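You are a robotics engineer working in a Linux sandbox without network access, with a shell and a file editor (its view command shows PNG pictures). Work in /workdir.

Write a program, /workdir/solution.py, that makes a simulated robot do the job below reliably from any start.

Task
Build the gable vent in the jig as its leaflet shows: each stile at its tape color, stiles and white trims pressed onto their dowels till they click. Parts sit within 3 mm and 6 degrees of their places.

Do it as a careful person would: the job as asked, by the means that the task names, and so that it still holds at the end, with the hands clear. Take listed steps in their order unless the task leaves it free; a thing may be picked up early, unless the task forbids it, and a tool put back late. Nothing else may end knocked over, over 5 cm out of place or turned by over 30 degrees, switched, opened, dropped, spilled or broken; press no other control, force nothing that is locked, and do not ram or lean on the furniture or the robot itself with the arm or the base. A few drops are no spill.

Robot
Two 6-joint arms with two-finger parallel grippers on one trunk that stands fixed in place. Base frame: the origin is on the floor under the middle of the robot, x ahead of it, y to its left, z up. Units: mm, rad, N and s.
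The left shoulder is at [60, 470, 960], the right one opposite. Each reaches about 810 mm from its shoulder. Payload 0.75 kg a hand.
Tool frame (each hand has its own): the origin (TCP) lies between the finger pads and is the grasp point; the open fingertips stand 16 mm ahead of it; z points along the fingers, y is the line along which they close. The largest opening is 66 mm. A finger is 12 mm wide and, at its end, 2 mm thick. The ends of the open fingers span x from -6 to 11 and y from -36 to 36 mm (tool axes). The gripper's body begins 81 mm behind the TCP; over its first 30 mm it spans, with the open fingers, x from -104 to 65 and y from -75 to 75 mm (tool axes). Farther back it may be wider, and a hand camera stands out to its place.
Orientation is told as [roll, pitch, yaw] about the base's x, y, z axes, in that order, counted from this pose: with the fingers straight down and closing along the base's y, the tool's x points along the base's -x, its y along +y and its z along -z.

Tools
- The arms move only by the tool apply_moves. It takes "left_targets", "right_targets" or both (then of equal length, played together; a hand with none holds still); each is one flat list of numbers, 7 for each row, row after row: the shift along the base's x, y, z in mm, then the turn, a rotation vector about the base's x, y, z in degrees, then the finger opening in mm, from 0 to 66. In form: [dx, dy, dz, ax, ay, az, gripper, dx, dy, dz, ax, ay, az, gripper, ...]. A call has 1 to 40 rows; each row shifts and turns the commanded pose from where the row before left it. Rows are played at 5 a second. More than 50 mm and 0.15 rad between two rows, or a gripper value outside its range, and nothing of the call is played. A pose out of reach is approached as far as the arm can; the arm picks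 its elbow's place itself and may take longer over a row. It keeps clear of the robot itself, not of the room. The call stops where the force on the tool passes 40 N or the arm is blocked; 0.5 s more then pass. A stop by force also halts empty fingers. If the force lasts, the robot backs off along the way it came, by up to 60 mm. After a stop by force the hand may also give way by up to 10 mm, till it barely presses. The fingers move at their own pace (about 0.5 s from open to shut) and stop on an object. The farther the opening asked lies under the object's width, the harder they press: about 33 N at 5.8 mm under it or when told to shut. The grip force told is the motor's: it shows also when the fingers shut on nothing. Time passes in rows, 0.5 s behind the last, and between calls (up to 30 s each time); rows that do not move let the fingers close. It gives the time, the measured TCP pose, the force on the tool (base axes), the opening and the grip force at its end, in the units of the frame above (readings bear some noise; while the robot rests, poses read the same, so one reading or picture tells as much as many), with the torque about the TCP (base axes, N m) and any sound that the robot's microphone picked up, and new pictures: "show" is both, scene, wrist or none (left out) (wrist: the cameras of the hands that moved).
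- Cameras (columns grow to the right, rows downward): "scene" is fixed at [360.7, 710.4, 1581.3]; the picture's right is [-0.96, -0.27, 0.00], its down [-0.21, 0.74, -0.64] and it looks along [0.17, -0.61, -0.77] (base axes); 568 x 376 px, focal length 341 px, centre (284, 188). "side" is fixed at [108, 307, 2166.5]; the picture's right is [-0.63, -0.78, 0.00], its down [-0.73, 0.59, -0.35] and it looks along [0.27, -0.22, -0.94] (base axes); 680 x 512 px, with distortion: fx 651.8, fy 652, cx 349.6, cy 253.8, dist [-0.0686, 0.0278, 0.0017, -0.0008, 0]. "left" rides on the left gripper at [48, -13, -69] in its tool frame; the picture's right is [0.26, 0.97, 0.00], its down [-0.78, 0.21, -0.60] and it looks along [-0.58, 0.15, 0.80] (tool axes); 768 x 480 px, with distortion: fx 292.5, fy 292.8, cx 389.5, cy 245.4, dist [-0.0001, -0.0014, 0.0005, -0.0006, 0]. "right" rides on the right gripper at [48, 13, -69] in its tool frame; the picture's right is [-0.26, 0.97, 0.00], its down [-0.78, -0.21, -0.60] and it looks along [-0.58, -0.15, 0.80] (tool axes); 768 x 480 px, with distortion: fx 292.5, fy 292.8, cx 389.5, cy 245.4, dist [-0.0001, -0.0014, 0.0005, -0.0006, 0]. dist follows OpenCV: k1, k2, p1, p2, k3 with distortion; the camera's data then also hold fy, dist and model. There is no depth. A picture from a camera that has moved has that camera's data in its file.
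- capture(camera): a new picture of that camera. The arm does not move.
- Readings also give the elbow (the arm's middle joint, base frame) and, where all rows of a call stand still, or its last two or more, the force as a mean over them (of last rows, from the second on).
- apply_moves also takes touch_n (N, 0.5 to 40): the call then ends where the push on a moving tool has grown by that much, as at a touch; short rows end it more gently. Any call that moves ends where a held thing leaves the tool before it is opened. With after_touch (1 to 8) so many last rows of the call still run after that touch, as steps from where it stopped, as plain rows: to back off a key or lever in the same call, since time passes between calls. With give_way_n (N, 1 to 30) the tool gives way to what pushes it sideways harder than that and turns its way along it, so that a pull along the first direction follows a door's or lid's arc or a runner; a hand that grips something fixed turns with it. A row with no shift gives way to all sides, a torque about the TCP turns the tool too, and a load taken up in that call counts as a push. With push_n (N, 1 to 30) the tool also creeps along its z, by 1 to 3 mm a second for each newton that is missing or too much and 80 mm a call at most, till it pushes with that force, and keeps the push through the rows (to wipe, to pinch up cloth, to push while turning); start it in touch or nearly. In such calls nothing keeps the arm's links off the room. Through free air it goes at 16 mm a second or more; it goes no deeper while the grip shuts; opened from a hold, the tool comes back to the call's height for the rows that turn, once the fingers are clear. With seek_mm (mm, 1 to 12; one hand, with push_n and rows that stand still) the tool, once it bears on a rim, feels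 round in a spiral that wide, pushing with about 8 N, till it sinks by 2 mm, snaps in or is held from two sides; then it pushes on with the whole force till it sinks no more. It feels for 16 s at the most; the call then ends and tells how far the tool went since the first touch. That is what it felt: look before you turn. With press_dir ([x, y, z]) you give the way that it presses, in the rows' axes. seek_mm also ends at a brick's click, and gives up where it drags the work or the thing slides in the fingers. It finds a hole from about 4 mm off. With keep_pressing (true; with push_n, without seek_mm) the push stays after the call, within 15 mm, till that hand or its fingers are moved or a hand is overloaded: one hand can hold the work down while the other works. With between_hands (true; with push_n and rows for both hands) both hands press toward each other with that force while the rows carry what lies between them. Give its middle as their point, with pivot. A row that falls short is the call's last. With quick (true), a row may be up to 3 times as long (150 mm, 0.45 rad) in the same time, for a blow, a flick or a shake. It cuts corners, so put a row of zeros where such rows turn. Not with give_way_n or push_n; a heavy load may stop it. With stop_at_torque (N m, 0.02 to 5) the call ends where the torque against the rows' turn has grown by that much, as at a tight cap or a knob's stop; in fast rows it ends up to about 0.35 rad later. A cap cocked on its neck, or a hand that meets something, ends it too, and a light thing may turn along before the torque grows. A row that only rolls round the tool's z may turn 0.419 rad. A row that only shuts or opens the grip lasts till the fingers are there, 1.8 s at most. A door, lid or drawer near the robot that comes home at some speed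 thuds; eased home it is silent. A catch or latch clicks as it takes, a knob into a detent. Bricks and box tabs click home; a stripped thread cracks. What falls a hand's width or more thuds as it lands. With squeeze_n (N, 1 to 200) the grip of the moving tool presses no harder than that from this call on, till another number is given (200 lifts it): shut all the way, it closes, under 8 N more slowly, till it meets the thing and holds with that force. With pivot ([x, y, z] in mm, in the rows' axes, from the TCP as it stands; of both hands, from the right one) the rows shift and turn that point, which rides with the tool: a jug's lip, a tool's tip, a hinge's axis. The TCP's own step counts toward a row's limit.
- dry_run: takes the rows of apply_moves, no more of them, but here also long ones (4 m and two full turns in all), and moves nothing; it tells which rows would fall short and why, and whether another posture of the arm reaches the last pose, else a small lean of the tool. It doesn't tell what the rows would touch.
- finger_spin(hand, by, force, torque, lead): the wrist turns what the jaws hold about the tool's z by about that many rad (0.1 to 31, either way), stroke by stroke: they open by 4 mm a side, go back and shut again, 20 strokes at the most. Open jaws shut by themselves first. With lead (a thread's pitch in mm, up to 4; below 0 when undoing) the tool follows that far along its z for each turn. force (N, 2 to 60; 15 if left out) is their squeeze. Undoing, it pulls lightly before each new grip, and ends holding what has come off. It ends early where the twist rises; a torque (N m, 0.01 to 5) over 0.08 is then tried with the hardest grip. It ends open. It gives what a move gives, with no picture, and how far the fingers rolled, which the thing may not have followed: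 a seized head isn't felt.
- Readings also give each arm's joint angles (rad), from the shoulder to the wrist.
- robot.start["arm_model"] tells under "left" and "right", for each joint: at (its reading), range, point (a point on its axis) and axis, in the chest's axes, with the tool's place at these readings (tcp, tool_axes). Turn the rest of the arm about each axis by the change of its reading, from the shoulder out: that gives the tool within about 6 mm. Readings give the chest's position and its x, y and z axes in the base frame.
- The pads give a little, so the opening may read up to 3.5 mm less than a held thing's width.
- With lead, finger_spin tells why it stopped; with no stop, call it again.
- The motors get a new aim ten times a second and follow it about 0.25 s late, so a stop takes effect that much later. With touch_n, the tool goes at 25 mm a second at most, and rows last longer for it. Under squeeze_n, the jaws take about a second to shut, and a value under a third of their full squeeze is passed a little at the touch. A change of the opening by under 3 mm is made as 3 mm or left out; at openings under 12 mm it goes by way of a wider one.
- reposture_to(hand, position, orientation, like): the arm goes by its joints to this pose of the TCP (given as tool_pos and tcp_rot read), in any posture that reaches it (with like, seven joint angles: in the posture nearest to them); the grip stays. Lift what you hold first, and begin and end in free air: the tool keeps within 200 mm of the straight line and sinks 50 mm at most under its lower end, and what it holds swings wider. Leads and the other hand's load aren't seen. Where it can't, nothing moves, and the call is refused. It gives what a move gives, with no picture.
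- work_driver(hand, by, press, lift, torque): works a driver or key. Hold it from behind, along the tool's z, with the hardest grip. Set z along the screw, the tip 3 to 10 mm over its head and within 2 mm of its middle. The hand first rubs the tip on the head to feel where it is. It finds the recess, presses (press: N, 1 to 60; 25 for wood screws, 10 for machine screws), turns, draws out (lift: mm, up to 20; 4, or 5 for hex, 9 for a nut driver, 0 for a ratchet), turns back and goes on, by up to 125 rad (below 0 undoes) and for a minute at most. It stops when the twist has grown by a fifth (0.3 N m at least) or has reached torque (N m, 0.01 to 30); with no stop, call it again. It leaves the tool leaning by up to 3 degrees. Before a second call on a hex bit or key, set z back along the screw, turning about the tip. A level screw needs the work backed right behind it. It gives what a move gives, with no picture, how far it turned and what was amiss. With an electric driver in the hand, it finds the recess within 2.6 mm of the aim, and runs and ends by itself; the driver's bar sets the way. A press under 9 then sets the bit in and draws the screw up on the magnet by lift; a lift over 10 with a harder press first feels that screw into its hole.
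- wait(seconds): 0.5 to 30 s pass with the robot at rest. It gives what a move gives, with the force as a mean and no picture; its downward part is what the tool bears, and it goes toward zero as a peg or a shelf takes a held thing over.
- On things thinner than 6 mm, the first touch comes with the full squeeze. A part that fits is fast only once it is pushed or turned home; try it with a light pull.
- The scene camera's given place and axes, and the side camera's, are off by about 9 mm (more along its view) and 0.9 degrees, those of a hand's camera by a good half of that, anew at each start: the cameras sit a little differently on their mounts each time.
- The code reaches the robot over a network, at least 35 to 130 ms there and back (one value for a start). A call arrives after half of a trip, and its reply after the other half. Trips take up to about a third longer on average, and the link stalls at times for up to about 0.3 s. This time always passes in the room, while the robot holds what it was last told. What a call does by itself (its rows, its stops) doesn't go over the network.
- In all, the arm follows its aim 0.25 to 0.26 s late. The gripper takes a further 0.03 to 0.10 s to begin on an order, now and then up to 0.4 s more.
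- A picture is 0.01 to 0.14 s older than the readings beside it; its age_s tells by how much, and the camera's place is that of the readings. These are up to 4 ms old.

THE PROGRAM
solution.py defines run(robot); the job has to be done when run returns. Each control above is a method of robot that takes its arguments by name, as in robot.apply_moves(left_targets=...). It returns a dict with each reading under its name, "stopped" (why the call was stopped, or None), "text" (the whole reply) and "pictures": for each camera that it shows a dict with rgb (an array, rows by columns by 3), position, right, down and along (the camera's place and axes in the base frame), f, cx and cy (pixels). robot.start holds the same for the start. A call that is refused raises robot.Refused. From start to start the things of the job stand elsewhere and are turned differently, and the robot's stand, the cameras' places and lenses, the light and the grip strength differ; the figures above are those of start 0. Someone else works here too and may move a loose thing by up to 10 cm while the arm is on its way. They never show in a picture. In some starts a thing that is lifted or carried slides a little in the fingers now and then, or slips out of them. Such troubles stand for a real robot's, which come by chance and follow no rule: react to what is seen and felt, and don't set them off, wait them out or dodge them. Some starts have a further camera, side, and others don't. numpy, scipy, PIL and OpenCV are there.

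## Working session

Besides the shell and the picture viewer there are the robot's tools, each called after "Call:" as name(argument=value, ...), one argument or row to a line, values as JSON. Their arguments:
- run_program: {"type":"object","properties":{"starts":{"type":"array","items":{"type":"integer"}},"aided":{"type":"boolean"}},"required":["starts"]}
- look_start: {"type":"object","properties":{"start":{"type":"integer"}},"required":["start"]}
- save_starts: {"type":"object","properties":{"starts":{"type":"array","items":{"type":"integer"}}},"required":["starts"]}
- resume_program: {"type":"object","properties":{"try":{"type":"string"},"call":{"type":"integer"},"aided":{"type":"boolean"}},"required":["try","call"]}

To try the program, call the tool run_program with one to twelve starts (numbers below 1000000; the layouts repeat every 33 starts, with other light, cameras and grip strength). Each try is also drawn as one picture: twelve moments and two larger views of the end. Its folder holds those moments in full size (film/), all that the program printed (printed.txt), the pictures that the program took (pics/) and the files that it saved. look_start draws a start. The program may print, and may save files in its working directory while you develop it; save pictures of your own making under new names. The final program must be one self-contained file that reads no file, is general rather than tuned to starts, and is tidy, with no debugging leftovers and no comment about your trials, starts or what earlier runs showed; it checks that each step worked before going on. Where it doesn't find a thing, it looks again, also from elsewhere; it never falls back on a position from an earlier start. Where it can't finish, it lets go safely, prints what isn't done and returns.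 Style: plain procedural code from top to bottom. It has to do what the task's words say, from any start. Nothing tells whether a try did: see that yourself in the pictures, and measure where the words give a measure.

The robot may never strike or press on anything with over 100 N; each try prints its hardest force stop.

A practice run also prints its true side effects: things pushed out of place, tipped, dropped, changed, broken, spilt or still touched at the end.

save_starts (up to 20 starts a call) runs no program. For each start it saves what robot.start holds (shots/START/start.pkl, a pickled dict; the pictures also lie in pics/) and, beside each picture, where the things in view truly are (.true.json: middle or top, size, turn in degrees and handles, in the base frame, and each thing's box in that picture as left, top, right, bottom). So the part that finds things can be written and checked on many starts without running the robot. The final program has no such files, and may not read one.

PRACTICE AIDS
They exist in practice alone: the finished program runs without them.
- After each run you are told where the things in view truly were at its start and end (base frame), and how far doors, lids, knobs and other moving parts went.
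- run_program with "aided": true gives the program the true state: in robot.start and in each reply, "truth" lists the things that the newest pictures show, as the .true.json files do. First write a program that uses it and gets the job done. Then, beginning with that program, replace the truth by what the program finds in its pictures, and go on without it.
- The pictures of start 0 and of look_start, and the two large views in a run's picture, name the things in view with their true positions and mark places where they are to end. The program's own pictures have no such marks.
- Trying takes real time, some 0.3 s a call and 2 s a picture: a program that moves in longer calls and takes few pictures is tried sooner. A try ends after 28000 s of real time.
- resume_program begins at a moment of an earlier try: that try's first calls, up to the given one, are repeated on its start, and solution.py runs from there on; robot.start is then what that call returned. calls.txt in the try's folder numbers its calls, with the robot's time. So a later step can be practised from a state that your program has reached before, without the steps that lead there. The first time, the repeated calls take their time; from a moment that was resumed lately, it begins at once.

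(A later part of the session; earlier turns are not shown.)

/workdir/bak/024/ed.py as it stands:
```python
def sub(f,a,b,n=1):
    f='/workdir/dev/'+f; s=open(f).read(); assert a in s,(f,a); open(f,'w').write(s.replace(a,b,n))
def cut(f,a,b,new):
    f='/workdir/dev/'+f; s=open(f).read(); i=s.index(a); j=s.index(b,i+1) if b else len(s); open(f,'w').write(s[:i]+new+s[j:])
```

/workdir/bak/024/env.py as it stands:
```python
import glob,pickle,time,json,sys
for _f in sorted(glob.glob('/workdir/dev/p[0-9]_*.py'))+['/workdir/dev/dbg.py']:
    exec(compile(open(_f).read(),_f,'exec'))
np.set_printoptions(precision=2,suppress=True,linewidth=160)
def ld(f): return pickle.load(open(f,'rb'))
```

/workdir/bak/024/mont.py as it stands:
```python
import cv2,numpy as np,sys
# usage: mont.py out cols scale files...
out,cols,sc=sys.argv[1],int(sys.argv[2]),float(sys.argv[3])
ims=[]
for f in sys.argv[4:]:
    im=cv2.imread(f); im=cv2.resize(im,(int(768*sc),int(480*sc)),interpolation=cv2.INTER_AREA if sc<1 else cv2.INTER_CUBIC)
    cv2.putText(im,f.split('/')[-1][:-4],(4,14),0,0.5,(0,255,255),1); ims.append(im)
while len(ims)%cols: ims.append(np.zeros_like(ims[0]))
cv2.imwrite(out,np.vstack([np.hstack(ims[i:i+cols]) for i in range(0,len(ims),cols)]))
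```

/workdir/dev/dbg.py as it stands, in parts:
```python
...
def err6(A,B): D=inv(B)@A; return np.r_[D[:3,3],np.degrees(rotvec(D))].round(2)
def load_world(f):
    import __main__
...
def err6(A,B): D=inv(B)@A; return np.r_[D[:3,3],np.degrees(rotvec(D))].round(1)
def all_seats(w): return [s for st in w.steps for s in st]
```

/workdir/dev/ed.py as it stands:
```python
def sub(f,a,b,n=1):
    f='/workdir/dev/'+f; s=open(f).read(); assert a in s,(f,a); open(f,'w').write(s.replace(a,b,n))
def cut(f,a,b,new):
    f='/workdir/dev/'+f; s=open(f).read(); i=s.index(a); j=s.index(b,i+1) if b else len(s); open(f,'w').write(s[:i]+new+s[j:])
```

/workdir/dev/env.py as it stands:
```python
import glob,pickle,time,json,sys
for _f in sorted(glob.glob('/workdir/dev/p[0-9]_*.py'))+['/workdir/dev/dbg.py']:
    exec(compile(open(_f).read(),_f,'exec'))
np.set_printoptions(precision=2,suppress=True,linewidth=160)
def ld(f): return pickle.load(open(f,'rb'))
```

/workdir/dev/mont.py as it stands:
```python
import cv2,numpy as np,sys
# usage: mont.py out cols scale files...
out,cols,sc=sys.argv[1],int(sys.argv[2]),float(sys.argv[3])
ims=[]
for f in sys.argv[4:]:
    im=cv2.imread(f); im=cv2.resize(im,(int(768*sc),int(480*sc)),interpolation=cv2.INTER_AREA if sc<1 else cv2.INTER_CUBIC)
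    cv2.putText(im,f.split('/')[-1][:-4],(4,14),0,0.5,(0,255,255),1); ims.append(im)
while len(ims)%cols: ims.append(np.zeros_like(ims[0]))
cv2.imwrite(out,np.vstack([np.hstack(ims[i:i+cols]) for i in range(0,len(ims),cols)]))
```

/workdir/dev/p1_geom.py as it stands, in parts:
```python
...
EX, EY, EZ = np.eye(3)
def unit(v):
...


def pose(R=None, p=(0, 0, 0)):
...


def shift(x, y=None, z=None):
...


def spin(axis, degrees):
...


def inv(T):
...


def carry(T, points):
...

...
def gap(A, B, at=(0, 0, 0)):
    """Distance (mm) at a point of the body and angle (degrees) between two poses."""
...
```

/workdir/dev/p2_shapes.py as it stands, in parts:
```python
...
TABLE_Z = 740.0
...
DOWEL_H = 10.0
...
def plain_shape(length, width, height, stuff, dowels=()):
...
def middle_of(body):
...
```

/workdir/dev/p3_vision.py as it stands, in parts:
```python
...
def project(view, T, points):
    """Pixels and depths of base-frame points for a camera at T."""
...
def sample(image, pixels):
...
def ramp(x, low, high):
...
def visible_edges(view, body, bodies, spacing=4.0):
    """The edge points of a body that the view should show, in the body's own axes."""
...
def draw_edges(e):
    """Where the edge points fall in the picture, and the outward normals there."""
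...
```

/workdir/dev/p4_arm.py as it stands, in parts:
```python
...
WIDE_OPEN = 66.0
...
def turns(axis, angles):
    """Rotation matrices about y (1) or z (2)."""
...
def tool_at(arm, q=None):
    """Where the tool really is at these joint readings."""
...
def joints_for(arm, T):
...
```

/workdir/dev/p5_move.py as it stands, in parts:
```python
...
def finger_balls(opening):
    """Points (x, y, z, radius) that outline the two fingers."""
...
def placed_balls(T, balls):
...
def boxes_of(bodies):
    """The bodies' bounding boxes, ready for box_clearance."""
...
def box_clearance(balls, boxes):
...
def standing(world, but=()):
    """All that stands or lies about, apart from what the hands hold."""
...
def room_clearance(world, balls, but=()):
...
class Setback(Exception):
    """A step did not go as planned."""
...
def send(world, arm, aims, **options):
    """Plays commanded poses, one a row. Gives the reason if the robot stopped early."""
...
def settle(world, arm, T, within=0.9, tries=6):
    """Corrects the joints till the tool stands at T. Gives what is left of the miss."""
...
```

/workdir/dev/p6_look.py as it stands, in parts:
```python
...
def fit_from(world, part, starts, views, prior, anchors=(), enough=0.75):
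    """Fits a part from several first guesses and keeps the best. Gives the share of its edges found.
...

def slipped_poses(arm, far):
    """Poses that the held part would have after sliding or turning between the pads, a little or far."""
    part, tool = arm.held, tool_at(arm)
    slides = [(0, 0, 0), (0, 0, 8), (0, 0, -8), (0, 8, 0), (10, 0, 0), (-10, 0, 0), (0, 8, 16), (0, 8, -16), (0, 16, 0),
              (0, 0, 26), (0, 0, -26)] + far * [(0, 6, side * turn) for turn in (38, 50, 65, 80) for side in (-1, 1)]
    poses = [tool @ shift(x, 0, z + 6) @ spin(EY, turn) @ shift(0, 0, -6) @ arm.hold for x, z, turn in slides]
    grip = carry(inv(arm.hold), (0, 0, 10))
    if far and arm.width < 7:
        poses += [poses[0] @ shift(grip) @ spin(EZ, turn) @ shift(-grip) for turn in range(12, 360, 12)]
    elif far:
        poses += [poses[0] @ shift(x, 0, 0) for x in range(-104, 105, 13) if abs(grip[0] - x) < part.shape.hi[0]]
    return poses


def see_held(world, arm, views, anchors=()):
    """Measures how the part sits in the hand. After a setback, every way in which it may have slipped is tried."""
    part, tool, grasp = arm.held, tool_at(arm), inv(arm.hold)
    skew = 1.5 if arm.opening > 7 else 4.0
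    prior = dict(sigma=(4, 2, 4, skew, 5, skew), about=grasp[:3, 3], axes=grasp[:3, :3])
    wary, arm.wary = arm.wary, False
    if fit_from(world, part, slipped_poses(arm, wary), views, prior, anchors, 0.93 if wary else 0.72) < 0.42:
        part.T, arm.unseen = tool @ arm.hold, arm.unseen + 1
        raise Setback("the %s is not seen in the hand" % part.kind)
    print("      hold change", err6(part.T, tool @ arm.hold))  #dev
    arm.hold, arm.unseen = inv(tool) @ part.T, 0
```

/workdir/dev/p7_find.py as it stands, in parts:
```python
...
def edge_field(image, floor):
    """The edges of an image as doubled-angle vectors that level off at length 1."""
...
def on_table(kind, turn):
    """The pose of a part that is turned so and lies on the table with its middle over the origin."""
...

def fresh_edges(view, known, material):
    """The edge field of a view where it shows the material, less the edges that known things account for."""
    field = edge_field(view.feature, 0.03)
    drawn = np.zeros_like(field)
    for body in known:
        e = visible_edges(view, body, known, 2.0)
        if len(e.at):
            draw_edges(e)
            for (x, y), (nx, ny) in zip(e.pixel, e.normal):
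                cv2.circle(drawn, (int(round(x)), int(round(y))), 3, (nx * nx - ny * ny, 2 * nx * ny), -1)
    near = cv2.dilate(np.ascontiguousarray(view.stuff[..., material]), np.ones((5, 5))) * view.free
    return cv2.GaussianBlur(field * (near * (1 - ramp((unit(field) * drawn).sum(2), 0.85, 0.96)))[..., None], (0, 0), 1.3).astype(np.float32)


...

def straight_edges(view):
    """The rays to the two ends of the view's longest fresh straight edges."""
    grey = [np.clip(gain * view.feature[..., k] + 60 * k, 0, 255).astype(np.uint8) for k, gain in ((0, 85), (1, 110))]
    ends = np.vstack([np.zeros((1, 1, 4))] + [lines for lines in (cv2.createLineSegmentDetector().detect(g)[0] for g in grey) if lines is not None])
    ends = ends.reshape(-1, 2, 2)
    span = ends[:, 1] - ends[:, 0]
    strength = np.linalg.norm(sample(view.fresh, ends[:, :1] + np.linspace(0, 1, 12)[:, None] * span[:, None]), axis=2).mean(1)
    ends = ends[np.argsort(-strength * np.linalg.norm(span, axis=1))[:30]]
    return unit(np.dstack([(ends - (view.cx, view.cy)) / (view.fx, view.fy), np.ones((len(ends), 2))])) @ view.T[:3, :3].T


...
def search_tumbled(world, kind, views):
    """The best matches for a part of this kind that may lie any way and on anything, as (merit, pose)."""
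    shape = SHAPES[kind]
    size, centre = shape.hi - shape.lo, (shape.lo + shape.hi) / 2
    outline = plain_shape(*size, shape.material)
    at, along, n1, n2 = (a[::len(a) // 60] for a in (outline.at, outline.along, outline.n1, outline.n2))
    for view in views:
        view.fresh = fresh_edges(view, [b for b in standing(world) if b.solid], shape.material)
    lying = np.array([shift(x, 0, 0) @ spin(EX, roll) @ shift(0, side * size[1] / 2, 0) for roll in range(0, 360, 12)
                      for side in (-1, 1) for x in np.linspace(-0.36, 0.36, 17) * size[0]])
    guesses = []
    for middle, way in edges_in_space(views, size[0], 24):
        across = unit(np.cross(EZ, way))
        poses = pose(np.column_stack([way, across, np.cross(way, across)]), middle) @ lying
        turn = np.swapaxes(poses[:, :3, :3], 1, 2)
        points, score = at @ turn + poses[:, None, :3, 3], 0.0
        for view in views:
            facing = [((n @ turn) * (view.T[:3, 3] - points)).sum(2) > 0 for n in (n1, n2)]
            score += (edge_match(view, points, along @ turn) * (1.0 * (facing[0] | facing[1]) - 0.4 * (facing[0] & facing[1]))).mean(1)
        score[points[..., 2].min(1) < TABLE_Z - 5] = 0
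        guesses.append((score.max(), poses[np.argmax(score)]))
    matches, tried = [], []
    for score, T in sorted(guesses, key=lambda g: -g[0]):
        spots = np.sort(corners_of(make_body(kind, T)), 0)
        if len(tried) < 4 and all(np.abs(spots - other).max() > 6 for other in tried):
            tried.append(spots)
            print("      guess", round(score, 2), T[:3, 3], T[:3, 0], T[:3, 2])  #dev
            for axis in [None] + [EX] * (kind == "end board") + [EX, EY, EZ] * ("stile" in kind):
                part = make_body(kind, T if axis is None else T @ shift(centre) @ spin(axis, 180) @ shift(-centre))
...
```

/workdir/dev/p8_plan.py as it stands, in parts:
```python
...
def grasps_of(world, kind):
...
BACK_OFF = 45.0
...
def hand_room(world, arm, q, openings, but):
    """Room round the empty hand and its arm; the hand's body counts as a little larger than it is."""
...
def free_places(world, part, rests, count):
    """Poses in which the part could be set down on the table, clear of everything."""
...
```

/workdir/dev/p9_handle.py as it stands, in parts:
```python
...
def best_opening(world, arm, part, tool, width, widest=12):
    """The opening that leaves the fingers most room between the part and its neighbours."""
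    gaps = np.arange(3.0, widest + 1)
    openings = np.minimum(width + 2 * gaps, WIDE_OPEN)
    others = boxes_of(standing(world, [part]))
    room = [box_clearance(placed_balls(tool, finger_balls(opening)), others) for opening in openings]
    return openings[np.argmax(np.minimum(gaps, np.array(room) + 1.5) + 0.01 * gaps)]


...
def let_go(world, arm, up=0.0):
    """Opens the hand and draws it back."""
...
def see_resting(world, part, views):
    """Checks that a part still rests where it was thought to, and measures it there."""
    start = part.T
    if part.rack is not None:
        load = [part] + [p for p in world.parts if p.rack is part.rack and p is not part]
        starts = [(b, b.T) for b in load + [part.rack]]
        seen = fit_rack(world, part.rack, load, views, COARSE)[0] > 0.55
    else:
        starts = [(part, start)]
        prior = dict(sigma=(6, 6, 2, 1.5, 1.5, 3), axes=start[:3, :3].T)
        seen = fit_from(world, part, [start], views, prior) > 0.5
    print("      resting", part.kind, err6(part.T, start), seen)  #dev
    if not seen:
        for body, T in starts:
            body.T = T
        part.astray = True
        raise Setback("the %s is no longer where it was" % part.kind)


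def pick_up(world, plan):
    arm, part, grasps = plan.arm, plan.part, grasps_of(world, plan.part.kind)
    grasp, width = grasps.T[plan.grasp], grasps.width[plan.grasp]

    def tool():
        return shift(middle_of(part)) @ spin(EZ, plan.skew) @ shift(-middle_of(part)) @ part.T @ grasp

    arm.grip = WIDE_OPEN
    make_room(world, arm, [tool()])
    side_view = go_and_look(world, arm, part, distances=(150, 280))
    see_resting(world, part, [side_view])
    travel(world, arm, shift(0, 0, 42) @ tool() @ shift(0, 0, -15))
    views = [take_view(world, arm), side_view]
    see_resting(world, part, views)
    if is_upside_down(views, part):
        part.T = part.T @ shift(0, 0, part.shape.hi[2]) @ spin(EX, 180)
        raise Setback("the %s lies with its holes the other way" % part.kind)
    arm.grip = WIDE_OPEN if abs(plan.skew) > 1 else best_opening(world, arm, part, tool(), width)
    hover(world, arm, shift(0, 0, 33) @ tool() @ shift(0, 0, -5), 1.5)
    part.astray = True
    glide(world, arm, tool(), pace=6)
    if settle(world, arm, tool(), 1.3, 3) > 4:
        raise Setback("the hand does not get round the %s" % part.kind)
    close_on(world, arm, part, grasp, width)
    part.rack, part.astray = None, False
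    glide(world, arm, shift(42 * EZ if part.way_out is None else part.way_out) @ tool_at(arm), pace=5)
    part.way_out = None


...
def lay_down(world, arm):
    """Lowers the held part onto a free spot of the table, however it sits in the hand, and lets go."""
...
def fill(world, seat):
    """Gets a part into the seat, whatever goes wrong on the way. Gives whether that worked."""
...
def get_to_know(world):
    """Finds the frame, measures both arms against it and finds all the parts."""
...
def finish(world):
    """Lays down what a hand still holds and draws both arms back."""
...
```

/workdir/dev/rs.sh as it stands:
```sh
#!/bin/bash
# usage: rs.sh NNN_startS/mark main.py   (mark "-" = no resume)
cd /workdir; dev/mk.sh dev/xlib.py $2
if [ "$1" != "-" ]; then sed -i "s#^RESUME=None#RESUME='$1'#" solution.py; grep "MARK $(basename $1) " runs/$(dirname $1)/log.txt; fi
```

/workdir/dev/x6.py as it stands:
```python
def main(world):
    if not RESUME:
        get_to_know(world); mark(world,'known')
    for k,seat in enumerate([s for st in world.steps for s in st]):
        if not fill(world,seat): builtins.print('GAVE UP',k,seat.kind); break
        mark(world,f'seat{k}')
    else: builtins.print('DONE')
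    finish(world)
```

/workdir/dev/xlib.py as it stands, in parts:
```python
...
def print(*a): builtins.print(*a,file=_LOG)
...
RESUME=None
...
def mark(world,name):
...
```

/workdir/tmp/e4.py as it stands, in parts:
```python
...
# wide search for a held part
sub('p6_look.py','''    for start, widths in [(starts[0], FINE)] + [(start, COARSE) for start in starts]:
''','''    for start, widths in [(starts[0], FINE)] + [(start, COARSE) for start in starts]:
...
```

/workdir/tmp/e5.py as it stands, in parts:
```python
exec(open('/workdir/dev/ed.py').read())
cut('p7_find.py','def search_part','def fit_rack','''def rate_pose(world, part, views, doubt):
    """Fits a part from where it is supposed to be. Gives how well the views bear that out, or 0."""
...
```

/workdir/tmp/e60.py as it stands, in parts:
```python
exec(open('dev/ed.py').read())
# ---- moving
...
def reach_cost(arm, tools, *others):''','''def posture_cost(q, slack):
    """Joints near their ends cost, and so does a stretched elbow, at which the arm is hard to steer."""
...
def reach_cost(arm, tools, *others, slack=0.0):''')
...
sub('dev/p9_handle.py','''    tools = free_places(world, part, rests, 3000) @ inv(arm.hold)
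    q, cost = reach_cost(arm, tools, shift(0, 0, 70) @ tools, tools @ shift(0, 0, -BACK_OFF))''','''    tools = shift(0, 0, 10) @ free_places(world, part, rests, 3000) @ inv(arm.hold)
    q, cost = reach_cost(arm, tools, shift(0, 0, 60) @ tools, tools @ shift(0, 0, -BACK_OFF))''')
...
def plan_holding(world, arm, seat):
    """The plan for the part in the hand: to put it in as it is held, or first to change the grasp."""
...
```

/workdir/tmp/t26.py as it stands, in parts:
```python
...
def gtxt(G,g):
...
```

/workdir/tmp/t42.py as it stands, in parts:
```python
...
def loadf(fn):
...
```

```bash
cd /workdir; sed -i "s#('dev/p#('p#" tmp/e60.py; python3 tmp/e60.py && cat > tmp/e61.py <<'E'
exec(open('dev/ed.py').read())
s=open('dev/p7_find.py').read()
i=s.index('def fresh_edges'); j=s.index('def straight_edges')
open('dev/p7_find.py','w').write(s[:i]+s[j:])
cut('p6_look.py','def slipped_poses(','def see_held(','''def fresh_edges(view, known, material, blur=1.3):
    """The edge field of a view where it shows the material, less the edges that known things account for."""
    field = edge_field(view.feature, 0.03)
    drawn = np.zeros_like(field)
    for body in known:
        e = visible_edges(view, body, known, 2.0)
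        if len(e.at):
            draw_edges(e)
            for (x, y), (nx, ny) in zip(e.pixel, e.normal):
                cv2.circle(drawn, (int(round(x)), int(round(y))), 3, (nx * nx - ny * ny, 2 * nx * ny), -1)
    near = cv2.dilate(np.ascontiguousarray(view.stuff[..., material]), np.ones((5, 5))) * view.free
    fresh = field * (near * (1 - ramp((unit(field) * drawn).sum(2), 0.85, 0.96)))[..., None]
    return cv2.GaussianBlur(fresh, (0, 0), blur).astype(np.float32)


def edge_match(view, points, directions):
    """How much of a fresh edge the view shows at each point, running in that direction."""
    pixels, depth = project(view, view.T, points)
    t = unit(project(view, view.T, points + directions)[0] - pixels)
    found = sample(view.fresh, pixels)
    return (found[..., 0] * (t[..., 1] ** 2 - t[..., 0] ** 2) - 2 * found[..., 1] * t[..., 0] * t[..., 1]) * (depth > 40)


def outline_match(views, shape, poses):
    """How well the fresh edges of the views agree with the outline of a part at each of these poses."""
    outline = plain_shape(*(shape.hi - shape.lo), shape.material)
    at, along, n1, n2 = (a[::len(a) // 60] for a in (outline.at, outline.along, outline.n1, outline.n2))
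    turn = np.swapaxes(poses[:, :3, :3], 1, 2)
    points, score = at @ turn + poses[:, None, :3, 3], 0.0
    for view in views:
        facing = [((n @ turn) * (view.T[:3, 3] - points)).sum(2) > 0 for n in (n1, n2)]
        score += (edge_match(view, points, along @ turn) * (1.0 * (facing[0] | facing[1]) - 0.4 * (facing[0] & facing[1]))).mean(1)
    return score * (points[..., 2].min(1) > TABLE_Z - 5)


def likely_slips(world, arm, views):
    """The poses, of all that the held part could have slid or turned to between the pads, that best match the views."""
    part, tool = arm.held, tool_at(arm) @ shift(0, 0, 8)
    hold, grip = shift(0, 0, -8) @ arm.hold, carry(inv(arm.hold), (0, 0, 10))
    usual = np.array([14, 14, 0.4, 0.5 * (arm.width < 7)])
    slips = usual * world.dice.standard_t(3, (5000, 4))
    for view in views:
        view.sharp = fresh_edges(view, [b for b in standing(world) if b.solid], part.shape.material)
    for blur, keep in ((6.0, 150), (3.0, 40), (1.0, 3)):
        poses, turned = np.tile(np.eye(4), (2, len(slips), 1, 1))
        poses[:, :3, :3], poses[:, ::2, 3][:, :2] = turns(1, slips[:, 2]), slips[:, :2]
        turned[:, :3, :3] = turns(2, slips[:, 3])
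        poses = tool @ poses @ hold @ shift(grip) @ turned @ shift(-grip)
        pads = placed_balls(np.linalg.inv(poses) @ tool, np.array([(0, 0, z, 0) for z in (7, 0, -8)], float))[..., :3]
        held = ((pads > part.shape.lo - 4) & (pads < part.shape.hi + 4 + DOWEL_H * (arm.width < 7))).all(2).any(1)
        for view in views:
            view.fresh = cv2.GaussianBlur(view.sharp, (0, 0), blur)
        order = np.argsort(-outline_match(views, part.shape, poses) * held)
        apart = np.abs((slips[order[:400], None] - slips[order[:400]]) * (1, 1, 60, 60)).max(2) > (8 if keep < 9 else 2)
        best = order[[k for k in range(len(apart)) if apart[k, :k].all()][:keep]]
        slips = np.repeat(slips[best], 20, 0) + blur / 30 * usual * (1, 1, 0.6, 0.6) * world.dice.normal(size=(20 * len(best), 4))
    return list(poses[best])


''')
sub('p6_look.py','''    """Measures how the part sits in the hand. After a setback, every way in which it may have slipped is tried."""''','''    """Measures how the part sits in the hand."""''')
sub('p6_look.py','''    wary, arm.wary = arm.wary, False
    if fit_from(world, part, slipped_poses(arm, wary), views, prior, anchors, 0.93 if wary else 0.72) < 0.42:''','''    starts = [tool @ arm.hold] + likely_slips(world, arm, views)
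    far, turn = gap(*starts[:2])
    print("      slip guess", err6(starts[1], starts[0]))  #dev
    if fit_from(world, part, starts, views, prior, anchors, 0.72 if far + turn < 8 else 0.93) < 0.42:''')
sub('p7_find.py','''    outline = plain_shape(*size, shape.material)
    at, along, n1, n2 = (a[::len(a) // 60] for a in (outline.at, outline.along, outline.n1, outline.n2))
''','')
cut('p7_find.py','''        turn = np.swapaxes(poses[:, :3, :3], 1, 2)''','''        guesses.append(''','''        score = outline_match(views, shape, poses)
''')
E
python3 tmp/e61.py; dev/rs.sh - dev/x6.py; cat tmp/t42.py | head -30
```

```text
exec(open('/workdir/dev/env.py').read())
def loadf(fn):
    f=ld(fn); V=[]
    for v in f['views']:
        rgb=cv2.imdecode(v['rgb'],1); L=v['lens']; T=v['T']
        view=make_view(dict(rgb=rgb,f=L['fx'],fy=L['fy'],cx=L['cx'],cy=L['cy'],dist=L['dist'],right=T[:3,0],down=T[:3,1],along=T[:3,2],position=T[:3,3]))
        view.free=np.unpackbits(v['free'])[:view.h*view.w].reshape(view.h,view.w).astype(np.float32); V.append(view)
    return f,V,[make_body(k,T) for k,T in f['bodies']]
def hole_darkness(views, part, z):
    x = 80.0 if part.kind == "long trim" else 35.0
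    ring = np.array([(np.cos(a), np.sin(a), 0) for a in np.arange(12) * np.pi / 6])
    spots = np.array([(s * x + dx, dy, z) for s in (-1, 1) for dx in (-3, 0, 3) for dy in (-2, 0, 2)])
    points = carry(part.T, spots[:, None] + np.vstack([1.2 * ring, 9 * ring]))
    dips = []
    for view in views:
        eye = unit(carry(inv(part.T), view.T[:3, 3]) - spots)[:, 2] * (1 if z else -1)
        pixels, depth = project(view, view.T, points)
        light = sample(view.light, pixels)
        seen = (eye > 0.3) & (sample(view.free, pixels).min(1) > 0.99) & (depth.min(1) > 20)
        dip = np.where(seen, np.percentile(light[:, 12:], 15, axis=1) - light[:, :12].mean(1), -np.inf).reshape(2, -1).max(1)
        dips += list(dip[np.isfinite(dip)])
    return np.array(dips)
if __name__=='__main__':
  for fn in sorted(glob.glob('/workdir/runs/02[456]_*/f*.pkl')):
    if 'trim' not in ld(fn)['bodies'][0][0]: continue
    f,V,B=loadf(fn); a,b=hole_darkness(V,B[0],18),hole_darkness(V,B[0],0)
    if len(b) or (len(a) and a.max()>0.06): print(fn[14:],B[0].kind,round(B[0].T[2,3]),'top',a,'bottom',b)
```

```bash
cd /workdir; cat > tmp/t52.py <<'E'
__name__='x'
exec(open('/workdir/tmp/t42.py').read())
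def dump_fit(*a): pass
def run1(fn):
    f,V,B=loadf(fn); p=f['prior']
    if 'about' not in p: return
    part=B[0]; G=pose(p['axes'],p['about']); tool=f['starts'][0]@G
    op=min(v['opening'] for v in f['views'])
    arm=Bag(held=part,hold=inv(G),width=6 if op<5.6 else op+1,opening=op)
    global tool_at
    tool_at=lambda a,q=None: tool
    w=Bag(arms=[arm],fixtures=B[1:],parts=[part],dice=np.random.default_rng(0),note=lambda *a:None,n=0)
    t=time.time(); g=likely_slips(w,arm,V); t1=time.time()-t
    starts=[f['starts'][0]]+g; far,turn=gap(*starts[:2])
    anchors=B[1:1+f['anchors']]
    m=fit_from(w,part,starts,V,p,anchors,0.72 if far+turn<8 else 0.93)
    print(fn[5:],part.kind,len(V),'guess',err6(g[0],starts[0]),'fit',err6(part.T,starts[0]),round(m,2),round(t1,2),round(time.time()-t,2))
for fn in sys.argv[1:]: run1(fn)
E
python3 tmp/t52.py runs/028_start95/f18[57].pkl runs/028_start95/f0[5-9]*.pkl | cut -c1-170
```

```text
Traceback (most recent call last):
  File "/workdir/tmp/t52.py", line 18, in <module>
    for fn in sys.argv[1:]: run1(fn)
                            ~~~~^^^^
  File "/workdir/tmp/t52.py", line 16, in run1
    m=fit_from(w,part,starts,V,p,anchors,0.72 if far+turn<8 else 0.93)
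  File "/workdir/dev/p6_look.py", line 176, in fit_from
    world.note("fit", view, kept[0], part.kind, view.arm.side, *support(kept[0], part, view), *kept[1:])  #dev
                                                ^^^^^^^^
AttributeError: 'types.SimpleNamespace' object has no attribute 'arm'
```

```bash
cd /workdir; sed -i 's/f,V,B=loadf(fn); p=f/f,V,B=loadf(fn); [setattr(v,"arm",Bag(side="")) for v in V]; p=f/' tmp/t52.py; python3 tmp/t52.py runs/028_start95/f18[57].pkl runs/028_start95/f0[5-9]*.pkl | cut -c1-170
```

```text
028_start95/f185.pkl slat 2 guess [  8.3  -0.  -30.8   0.   -2.   -0. ] fit [  6.4   1.6 -31.7   1.4  -1.1   0.4] 0.82 0.48 0.7
028_start95/f187.pkl slat 2 guess [  7.6   0.  -30.7  -0.   -1.6   0. ] fit [  6.8   1.7 -30.6   2.   -1.    0.5] 0.87 0.42 0.68
028_start95/f073.pkl green stile 2 guess [  8.7   0.  -27.1  -0.   -2.    0. ] fit [-1.   0.7  0.3  1.8 -0.1  0.4] 0.73 0.44 1.38
028_start95/f075.pkl green stile 2 guess [  2.   -0.9 -28.8  -0.   -1.3   0. ] fit [ 0.8 -0.   0.2 -0.2 -0.4 -0.1] 0.74 0.39 1.06
028_start95/f077.pkl green stile 2 guess [  1.3  -0.6 -20.4  -0.   -0.9   0. ] fit [-0.  -0.2 -0.2 -0.2 -0.  -0.2] 0.69 0.36 1.01
028_start95/f088.pkl blue stile 2 guess [-0.1  0.  -0.7  0.   0.1 -0. ] fit [-0.4  3.  -0.2  4.  -0.5 -0.3] 0.76 0.39 0.47
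028_start95/f090.pkl blue stile 2 guess [ 3.  -0.  -0.8 -0.   0.1 -0. ] fit [ 0.6  2.1 -0.1  2.7 -0.3  0.2] 0.73 0.36 0.44
028_start95/f092.pkl blue stile 2 guess [ 2.1 -0.2 -2.1 -0.   1.4 -0.2] fit [-0.2 -1.5  0.2 -0.9  0.6 -0.3] 0.75 0.36 0.44
028_start95/f094.pkl blue stile 2 guess [-1.1 -0.1 -0.5 -0.   0.8 -0.1] fit [-0.6 -0.3  0.   1.7  0.3  0.9] 0.72 0.37 0.57
```

```bash
cd /workdir; python3 - <<'E'
s=open('tmp/t52.py').read()
s=s.replace("    m=fit_from(w","    told=[v.T for v in V]; m0=fit_from(w,part,starts[:1],V,p,anchors,0.72); T0=part.T\n    for v,T in zip(V,told): v.T=T\n    m=fit_from(w")
s=s.replace("    print(fn[5:]","    print('DIFF' if sum(gap(T0,part.T))>3 else 'far' if far+turn>8 else 'ok',round(m0,2),fn[5:]")
open('tmp/t52.py','w').write(s)
E
(python3 tmp/t52.py runs/028_start{66,74,75}/f*.pkl > tmp/a.txt &  python3 tmp/t52.py runs/028_start{76,80,95}/f*.pkl > tmp/b.txt; wait); cat tmp/a.txt tmp/b.txt | awk '{print $1,$4}' | sort | uniq -c; grep -h DIFF tmp/a.txt tmp/b.txt | cut -c1-170
```

```text
      2 DIFF short
      2 DIFF slat
      4 far blue
      4 far end
     16 far green
     38 far long
      6 far short
      6 far slat
     17 ok blue
     42 ok end
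     28 ok green
    104 ok long
     25 ok short
    133 ok slat
DIFF 0.67 028_start66/f265.pkl short trim 2 guess [-0.3  0.  -0.6 -0.  -5.4  0. ] fit [ -1.1   0.2  17.8   0.4 175.    0. ] 0.67 0.38 2.6
DIFF 0.41 028_start80/f241.pkl short trim 2 guess [ 4.2 -0.  -0.8  0.  -0.8  0. ] fit [ 6.8  0.9  1.   0.6 -0.4  0.2] 0.52 0.42 2.51
DIFF 0.2 028_start95/f185.pkl slat 2 guess [  8.3  -0.  -30.8   0.   -2.   -0. ] fit [  6.4   1.6 -31.7   1.4  -1.1   0.4] 0.82 0.41 0.67
DIFF 0.29 028_start95/f187.pkl slat 2 guess [  7.6   0.  -30.7  -0.   -1.6   0. ] fit [  6.8   1.7 -30.6   2.   -1.    0.5] 0.87 0.39 0.7
```

```bash
cd /workdir; python3 - <<'E'
exec(open('dev/ed.py').read())
sub('p6_look.py','order = np.argsort(-outline_match(views, part.shape, poses) * held)','order = np.argsort(-outline_match(views, part.shape, poses) * held * (np.abs(slips[:, 2]) < 1.5))')
E
grep -n " 24[1-6] fit" -A1 runs/028_start80/log.txt | cut -c1-150; awk '$2<0.6' tmp/a.txt tmp/b.txt | cut -c1-60 | head -30; python3 dev/mont.py tmp/m.jpg 2 0.8 runs/028_start80/v24[1-4]*
```

```text
486:   241 fit short trim right 0.74 75 0.58 116 14.74
487:   242 fit short trim left 0.41 41 0.58 116 14.74
488-      hold change [ 6.8  0.9  1.1  0.5 -0.3  0.2]
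489:   243 fit short trim right 0.88 94 0.7 137 17.4
490:   244 fit short trim left 0.48 43 0.7 137 17.4
491-      hold change [-4.5  0.1 -0.4  0.7  1.7 -0.1]
--
494:   245 fit short trim right 0.87 92 0.78 132 16.02
495:   246 fit short trim left 0.63 40 0.78 132 16.02
496-      hold change [-1.1  0.2  0.2 -0.   3.6 -0.2]
ok 0.55 028_start76/f232.pkl short trim 2 guess [ 0.4  0.  -
ok 0.57 028_start80/f107.pkl end board 2 guess [ 0.   0.  -0
DIFF 0.41 028_start80/f241.pkl short trim 2 guess [ 4.2 -0. 
DIFF 0.2 028_start95/f185.pkl slat 2 guess [  8.3  -0.  -30.
DIFF 0.29 028_start95/f187.pkl slat 2 guess [  7.6   0.  -30
```

View /workdir/tmp/m.jpg

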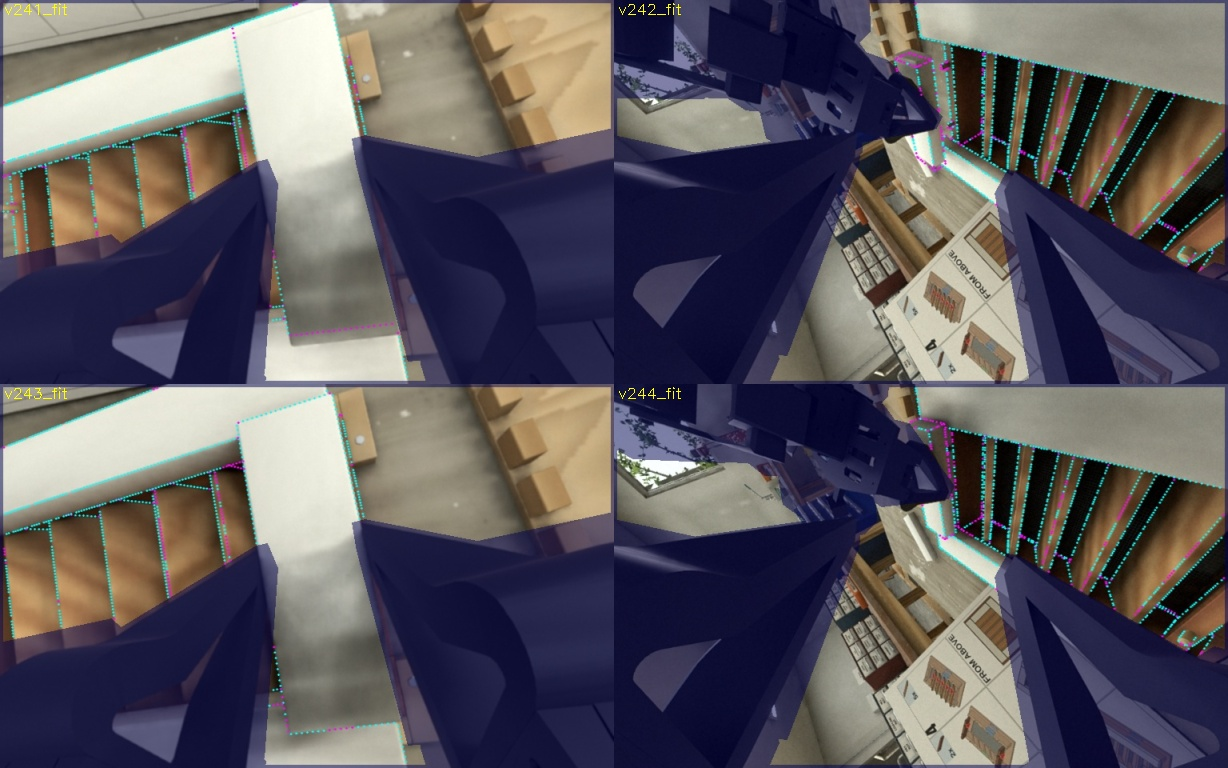

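```bash
cd /workdir; cat > tmp/t53.py <<'E'
exec(open('/workdir/dev/env.py').read())
for fn,k in (('runs/028_start80/world.pkl',12),('runs/028_start95/world.pkl',8)):
    w=load_world(fn); seat=all_seats(w)[k]
    parts=[p for p in w.parts if not p.placed and p.kind==seat.kind]
    t=time.time(); plan=plan_taking(w,parts,seat); print(fn,middle_of(parts[0]),round(plan.cost,1),getattr(plan,'step',None),round(time.time()-t,1))
    if getattr(plan,'step',0)=='shove': print(plan.arm.side,(plan.move@plan.start)[:3,3],plan.tools[0][:3,3],plan.tools[0][:3,2])
    elif np.isfinite(plan.cost): print(gtxt(grasps_of(w,seat.kind),plan.grasp))
w=load_world('runs/028_start75/world.pkl'); arm=w.arms[0]; part=arm.held; arm.misses=0
p=plan_holding(w,arm,all_seats(w)[9]); print(p.step,p.cost,p.entry)
def travel(*a): print('travel',a[2][:3,3]); raise SystemExit
lay_down(w,arm)
E
python3 tmp/t53.py; cat tmp/t26.py
```

```text
runs/028_start80/world.pkl [ 692.54 -394.16  744.65] 4.2 pick up 0.4
w40x-18a40
runs/028_start95/world.pkl [ 563.89 -141.14  750.41] 19.3 pick up 1.0
w49x33a90
pass 24.42382248716679 [0. 0. 0.]
exec(open('/workdir/dev/env.py').read())
NAMES={'screen frame':'frame','blue taped stile':'blue stile','green taped stile':'green stile','cedar slat':'slat','slat rack':'rack','gable vent leaflet':'leaflet'}
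sys.path.insert(0,'/workdir/dev'); from layouts import layout
def true_world(s):
    d=ld(f'/workdir/shots/{s}/start.pkl'); W=Bag(arms=[make_arm(h,d) for h in('left','right')],dice=np.random.default_rng(0),grasps={},parts=[])
    W.fixtures=[make_zone((-400,180,-620,620,500,875),*[(-10,130,y-70,y+70,800,1010) for y in(-470,470)])]
    L=layout(s) if s!=30 else ld('/workdir/runs/017_start63/surveyed.pkl').truth
    for t in L:
        k=NAMES.get(t['name'],t['name']); b=make_body(k,flat(*t['centre'][:2],t['foot_top_z'][0],t['yaw'])@shift(0,-96.5*(k=='leaflet'),0))
        (W.fixtures if k in('frame','rack','leaflet') else W.parts).append(b)
        if k=='frame': W.frame=b
        if k in('slat','end board'): b.rack=True
    return W
def gtxt(G,g):
    T=G.T[g]; tip=carry(T,(0,0,8)); return f"w{G.width[g]:.0f}x{tip[0]:.0f}a{np.degrees(np.arctan2(T[0,2],-T[2,2])):.0f}"
if __name__=='__main__':
  for s in map(int,sys.argv[2:]):
    W=true_world(s); t=time.time(); out=[]
    for step in leaflet_steps():
        for seat in step:
            P=[p for p in W.parts if p.kind==seat.kind and not p.placed]
            for tab in (False,True):
                ways=plan_ways(W,P[0],seat,tab); pk=plan_pick(W,P,ways)
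                if pk.cost<12: break
            G=W.grasps[seat.kind]; p=P[0]
            if np.isfinite(pk.cost):
                p=pk.part; a=W.arms.index(pk.arm); g=pk.grasp; txt='LR'[a]+gtxt(G,g)+(f's{pk.skew:.0f}' if abs(pk.skew)>1 else ''); short='LR'[a]+'d'*int(G.width[g]==6)+'s'*int(abs(pk.skew)>1)
                while ways.direct[a,g]>ways.regrasp[a,g]:
                    if ways.move[a,g]=='pass': a,g=1-a,ways.choice[a,g]; txt+='>'; short+='>'
                    else:
                        p.T=ways.places[ways.choice[a,g]]; p.rack=None; k=plan_pick(W,[p],ways); a,g=W.arms.index(k.arm),k.grasp; txt+='_'; short+='_'
                    txt+='LR'[a]+gtxt(G,g); short+='LR'[a]+'d'*int(G.width[g]==6)
                txt+=f'h{ways.seating[a].entry[g,2]:.0f}t{ways.seating[a].entry[g,1]:.0f}'
            else: txt=short='NOSEAT' if not np.isfinite(ways.cost).any() else 'NOPICK'
            out.append(f'{seat.kind[:2]} {pk.cost:.0f} {txt}' if sys.argv[1]=='v' else f'{short}{pk.cost:.0f}' if pk.cost>=8 else '.')
            p.T=W.frame.T@seat.T; p.placed=True
    print(s,W.frame.T[:2,3],round(time.time()-t),'s',*out,sep=' | ' if sys.argv[1]=='v' else ' ')
  if sys.argv[1]=='v': print({k:len(g.T) for k,g in W.grasps.items()})Traceback (most recent call last):
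  File "/workdir/tmp/t53.py", line 11, in <module>
    lay_down(w,arm)
    ~~~~~~~~^^^^^^^
  File "/workdir/dev/p9_handle.py", line 168, in lay_down
    raise Setback("no place to lay the %s down" % part.kind)
Setback: no place to lay the long trim down
```

```bash
cd /workdir; cat > tmp/t54.py <<'E'
exec(open('/workdir/dev/env.py').read())
w=load_world('runs/028_start95/world.pkl'); seat=all_seats(w)[8]
parts=[p for p in w.parts if not p.placed and p.kind==seat.kind]
plan=plan_taking(w,parts,seat); G=grasps_of(w,'slat'); tool=parts[0].T@G.T[plan.grasp]; arm=plan.arm
print(tool[:3].round(2))
for h in (0,7,14,22,30,40):
    print(h,[hand_room(w,arm,joints_for(arm,T)[None],np.array([o]),parts).round(1) for T in (shift(0,0,h)@tool,raised(tool,h)) for o in (57,66)])
w=load_world('runs/028_start75/world.pkl'); arm=w.arms[0]; part=arm.held
rests = [on_table(part.kind, spin(EX, roll)) for roll in (0, 90, 180, 270)]
P=free_places(w, part, rests, 3000); print(len(P),gtxt(Bag(T=inv(arm.hold)[None],width=[40]),0),inv(arm.hold)[:3].round(2))
tools = shift(0, 0, 10) @ P @ inv(arm.hold)
q, cost = reach_cost(arm, tools, shift(0, 0, 60) @ tools, tools @ shift(0, 0, -BACK_OFF)); rows=np.flatnonzero(np.isfinite(cost)); print(len(rows))
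print(hand_room(w, arm, q[rows], np.full(len(rows), 52.), [part])); print(np.unique(P[:,:2,3].round(),axis=0).tolist())
E
python3 tmp/t54.py
```

```text
[[  -0.85    0.11    0.52  592.48]
 [   0.23    0.96    0.18 -148.22]
 [  -0.48    0.27   -0.83  763.62]]
0 [array([-2.6]), array([-6.7]), array([-2.6]), array([-6.7])]
7 [array([-0.1]), array([-2.1]), array([-1.]), array([-3.4])]
14 [array([4.6]), array([0.6]), array([1.7]), array([-0.6])]
22 [array([5.6]), array([1.3]), array([5.5]), array([1.7])]
30 [array([5.6]), array([1.3]), array([10.1]), array([7.8])]
40 [array([6.9]), array([3.3]), array([17.2]), array([13.4])]
76 w40x-99a55 [[  -0.58   -0.02    0.82 -105.15]
 [  -0.02    1.      0.01    0.71]
 [  -0.82   -0.01   -0.58   13.4 ]]
17
[-57.44  -3.6   -3.6  -58.53 -58.53 -58.53 -58.53  -3.6  -12.54 -57.44  -3.6  -58.53 -58.53 -57.44 -57.44 -57.44  -9.12]
[[610.0, -540.0], [611.0, -484.0], [614.0, 232.0], [614.0, 248.0], [614.0, 308.0], [614.0, 532.0], [614.0, 548.0], [619.0, 171.0], [619.0, 180.0], [619.0, 189.0], [619.0, 231.0], [619.0, 240.0], [619.0, 249.0], [619.0, 291.0], [619.0, 300.0], [619.0, 309.0], [619.0, 531.0], [619.0, 540.0], [619.0, 549.0], [623.0, 232.0], [623.0, 248.0], [623.0, 292.0], [623.0, 532.0], [623.0, 548.0], [626.0, -476.0], [628.0, -540.0]]
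```

```bash
cd /workdir; cat > tmp/e62.py <<'E'
exec(open('dev/ed.py').read())
cut('p9_handle.py','''    tools = shift(0, 0, 10) @ free_places''','''    part.astray = True
    let_go(world, arm, 20)''','''    tools = shift(0, 0, 28) @ free_places(world, part, rests, 3000) @ inv(arm.hold)
    q, cost = reach_cost(arm, tools, shift(0, 0, 40) @ tools, tools @ shift(0, 0, -BACK_OFF))
    rows = np.flatnonzero(np.isfinite(cost))
    room = np.minimum(hand_room(world, arm, q[rows], np.full(len(rows), min(arm.width + 12, WIDE_OPEN)), [part]), 30)
    if not (room > 0).any():
        raise Setback("no place to lay the %s down" % part.kind)
    best = np.argmin(np.where(room > 0, cost[rows] - room, np.inf))
    travel(world, arm, shift(0, 0, 40) @ tools[rows[best]])
    send(world, arm, [shift(0, 0, -down) @ arm.aim for down in np.arange(4, 42 + room[best], 4)], touch_n=12)
''')
sub('p9_handle.py','''    others = boxes_of(standing(world, [part]))
    room = [box_clearance(placed_balls(tool, finger_balls(opening)), others) for opening in openings]
''','''    room = [room_clearance(world, placed_balls(tool, finger_balls(opening)), [part]) for opening in openings]
    if abs(tool[2, 1]) < 0.1:
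        room = [box_clearance(placed_balls(tool, finger_balls(opening)), boxes_of(standing(world, [part]))) for opening in openings]
''')
cut('p9_handle.py','''    room = [room_clearance(world, placed_balls(tool, finger_balls(opening)), [part])''','''    return openings[''','''    others = boxes_of(standing(world, [part]))
    room = [box_clearance(placed_balls(tool, finger_balls(opening)), others) for opening in openings]
    gaps = np.minimum(gaps, 3 + 0.6 / (abs(tool[2, 1]) + 0.01))
''')
sub('p9_handle.py','np.array(room) + 1.5) + 0.01 * gaps)]','np.array(room) + 1.5) + 0.01 * gaps)]')
sub('p9_handle.py','if settle(world, arm, tool(), 1.3, 3) > 4:','if settle(world, arm, tool(), 1.3, 3) > 6:')
E
python3 tmp/e62.py; sed -n '/^def best_opening/,/^def close_on/p' dev/p9_handle.py; cat > dev/x11.py <<'E'
def main(world):
    if not RESUME:
        get_to_know(world); mark(world,'known')
    S=[s for st in world.steps for s in st]
    for k in (0,1,2,3,9):
        seat=S[k]
        if not fill(world,seat): builtins.print('GAVE UP',k,seat.kind); break
        mark(world,f'seat{k}')
    else: builtins.print('DONE')
    finish(world)
E
dev/rs.sh - dev/x11.py; python3 tmp/t53.py
```

```text
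def best_opening(world, arm, part, tool, width, widest=12):
    """The opening that leaves the fingers most room between the part and its neighbours."""
    gaps = np.arange(3.0, widest + 1)
    openings = np.minimum(width + 2 * gaps, WIDE_OPEN)
    others = boxes_of(standing(world, [part]))
    room = [box_clearance(placed_balls(tool, finger_balls(opening)), others) for opening in openings]
    gaps = np.minimum(gaps, 3 + 0.6 / (abs(tool[2, 1]) + 0.01))
    return openings[np.argmax(np.minimum(gaps, np.array(room) + 1.5) + 0.01 * gaps)]


def close_on(world, arm, part, grasp, width):
runs/028_start80/world.pkl [ 692.54 -394.16  744.65] 4.2 pick up 0.3
w40x-18a40
runs/028_start95/world.pkl [ 563.89 -141.14  750.41] 19.3 pick up 0.9
w49x33a90
pass 24.42382248716679 [0. 0. 0.]
travel [527.27 248.04 821.4 ]
```

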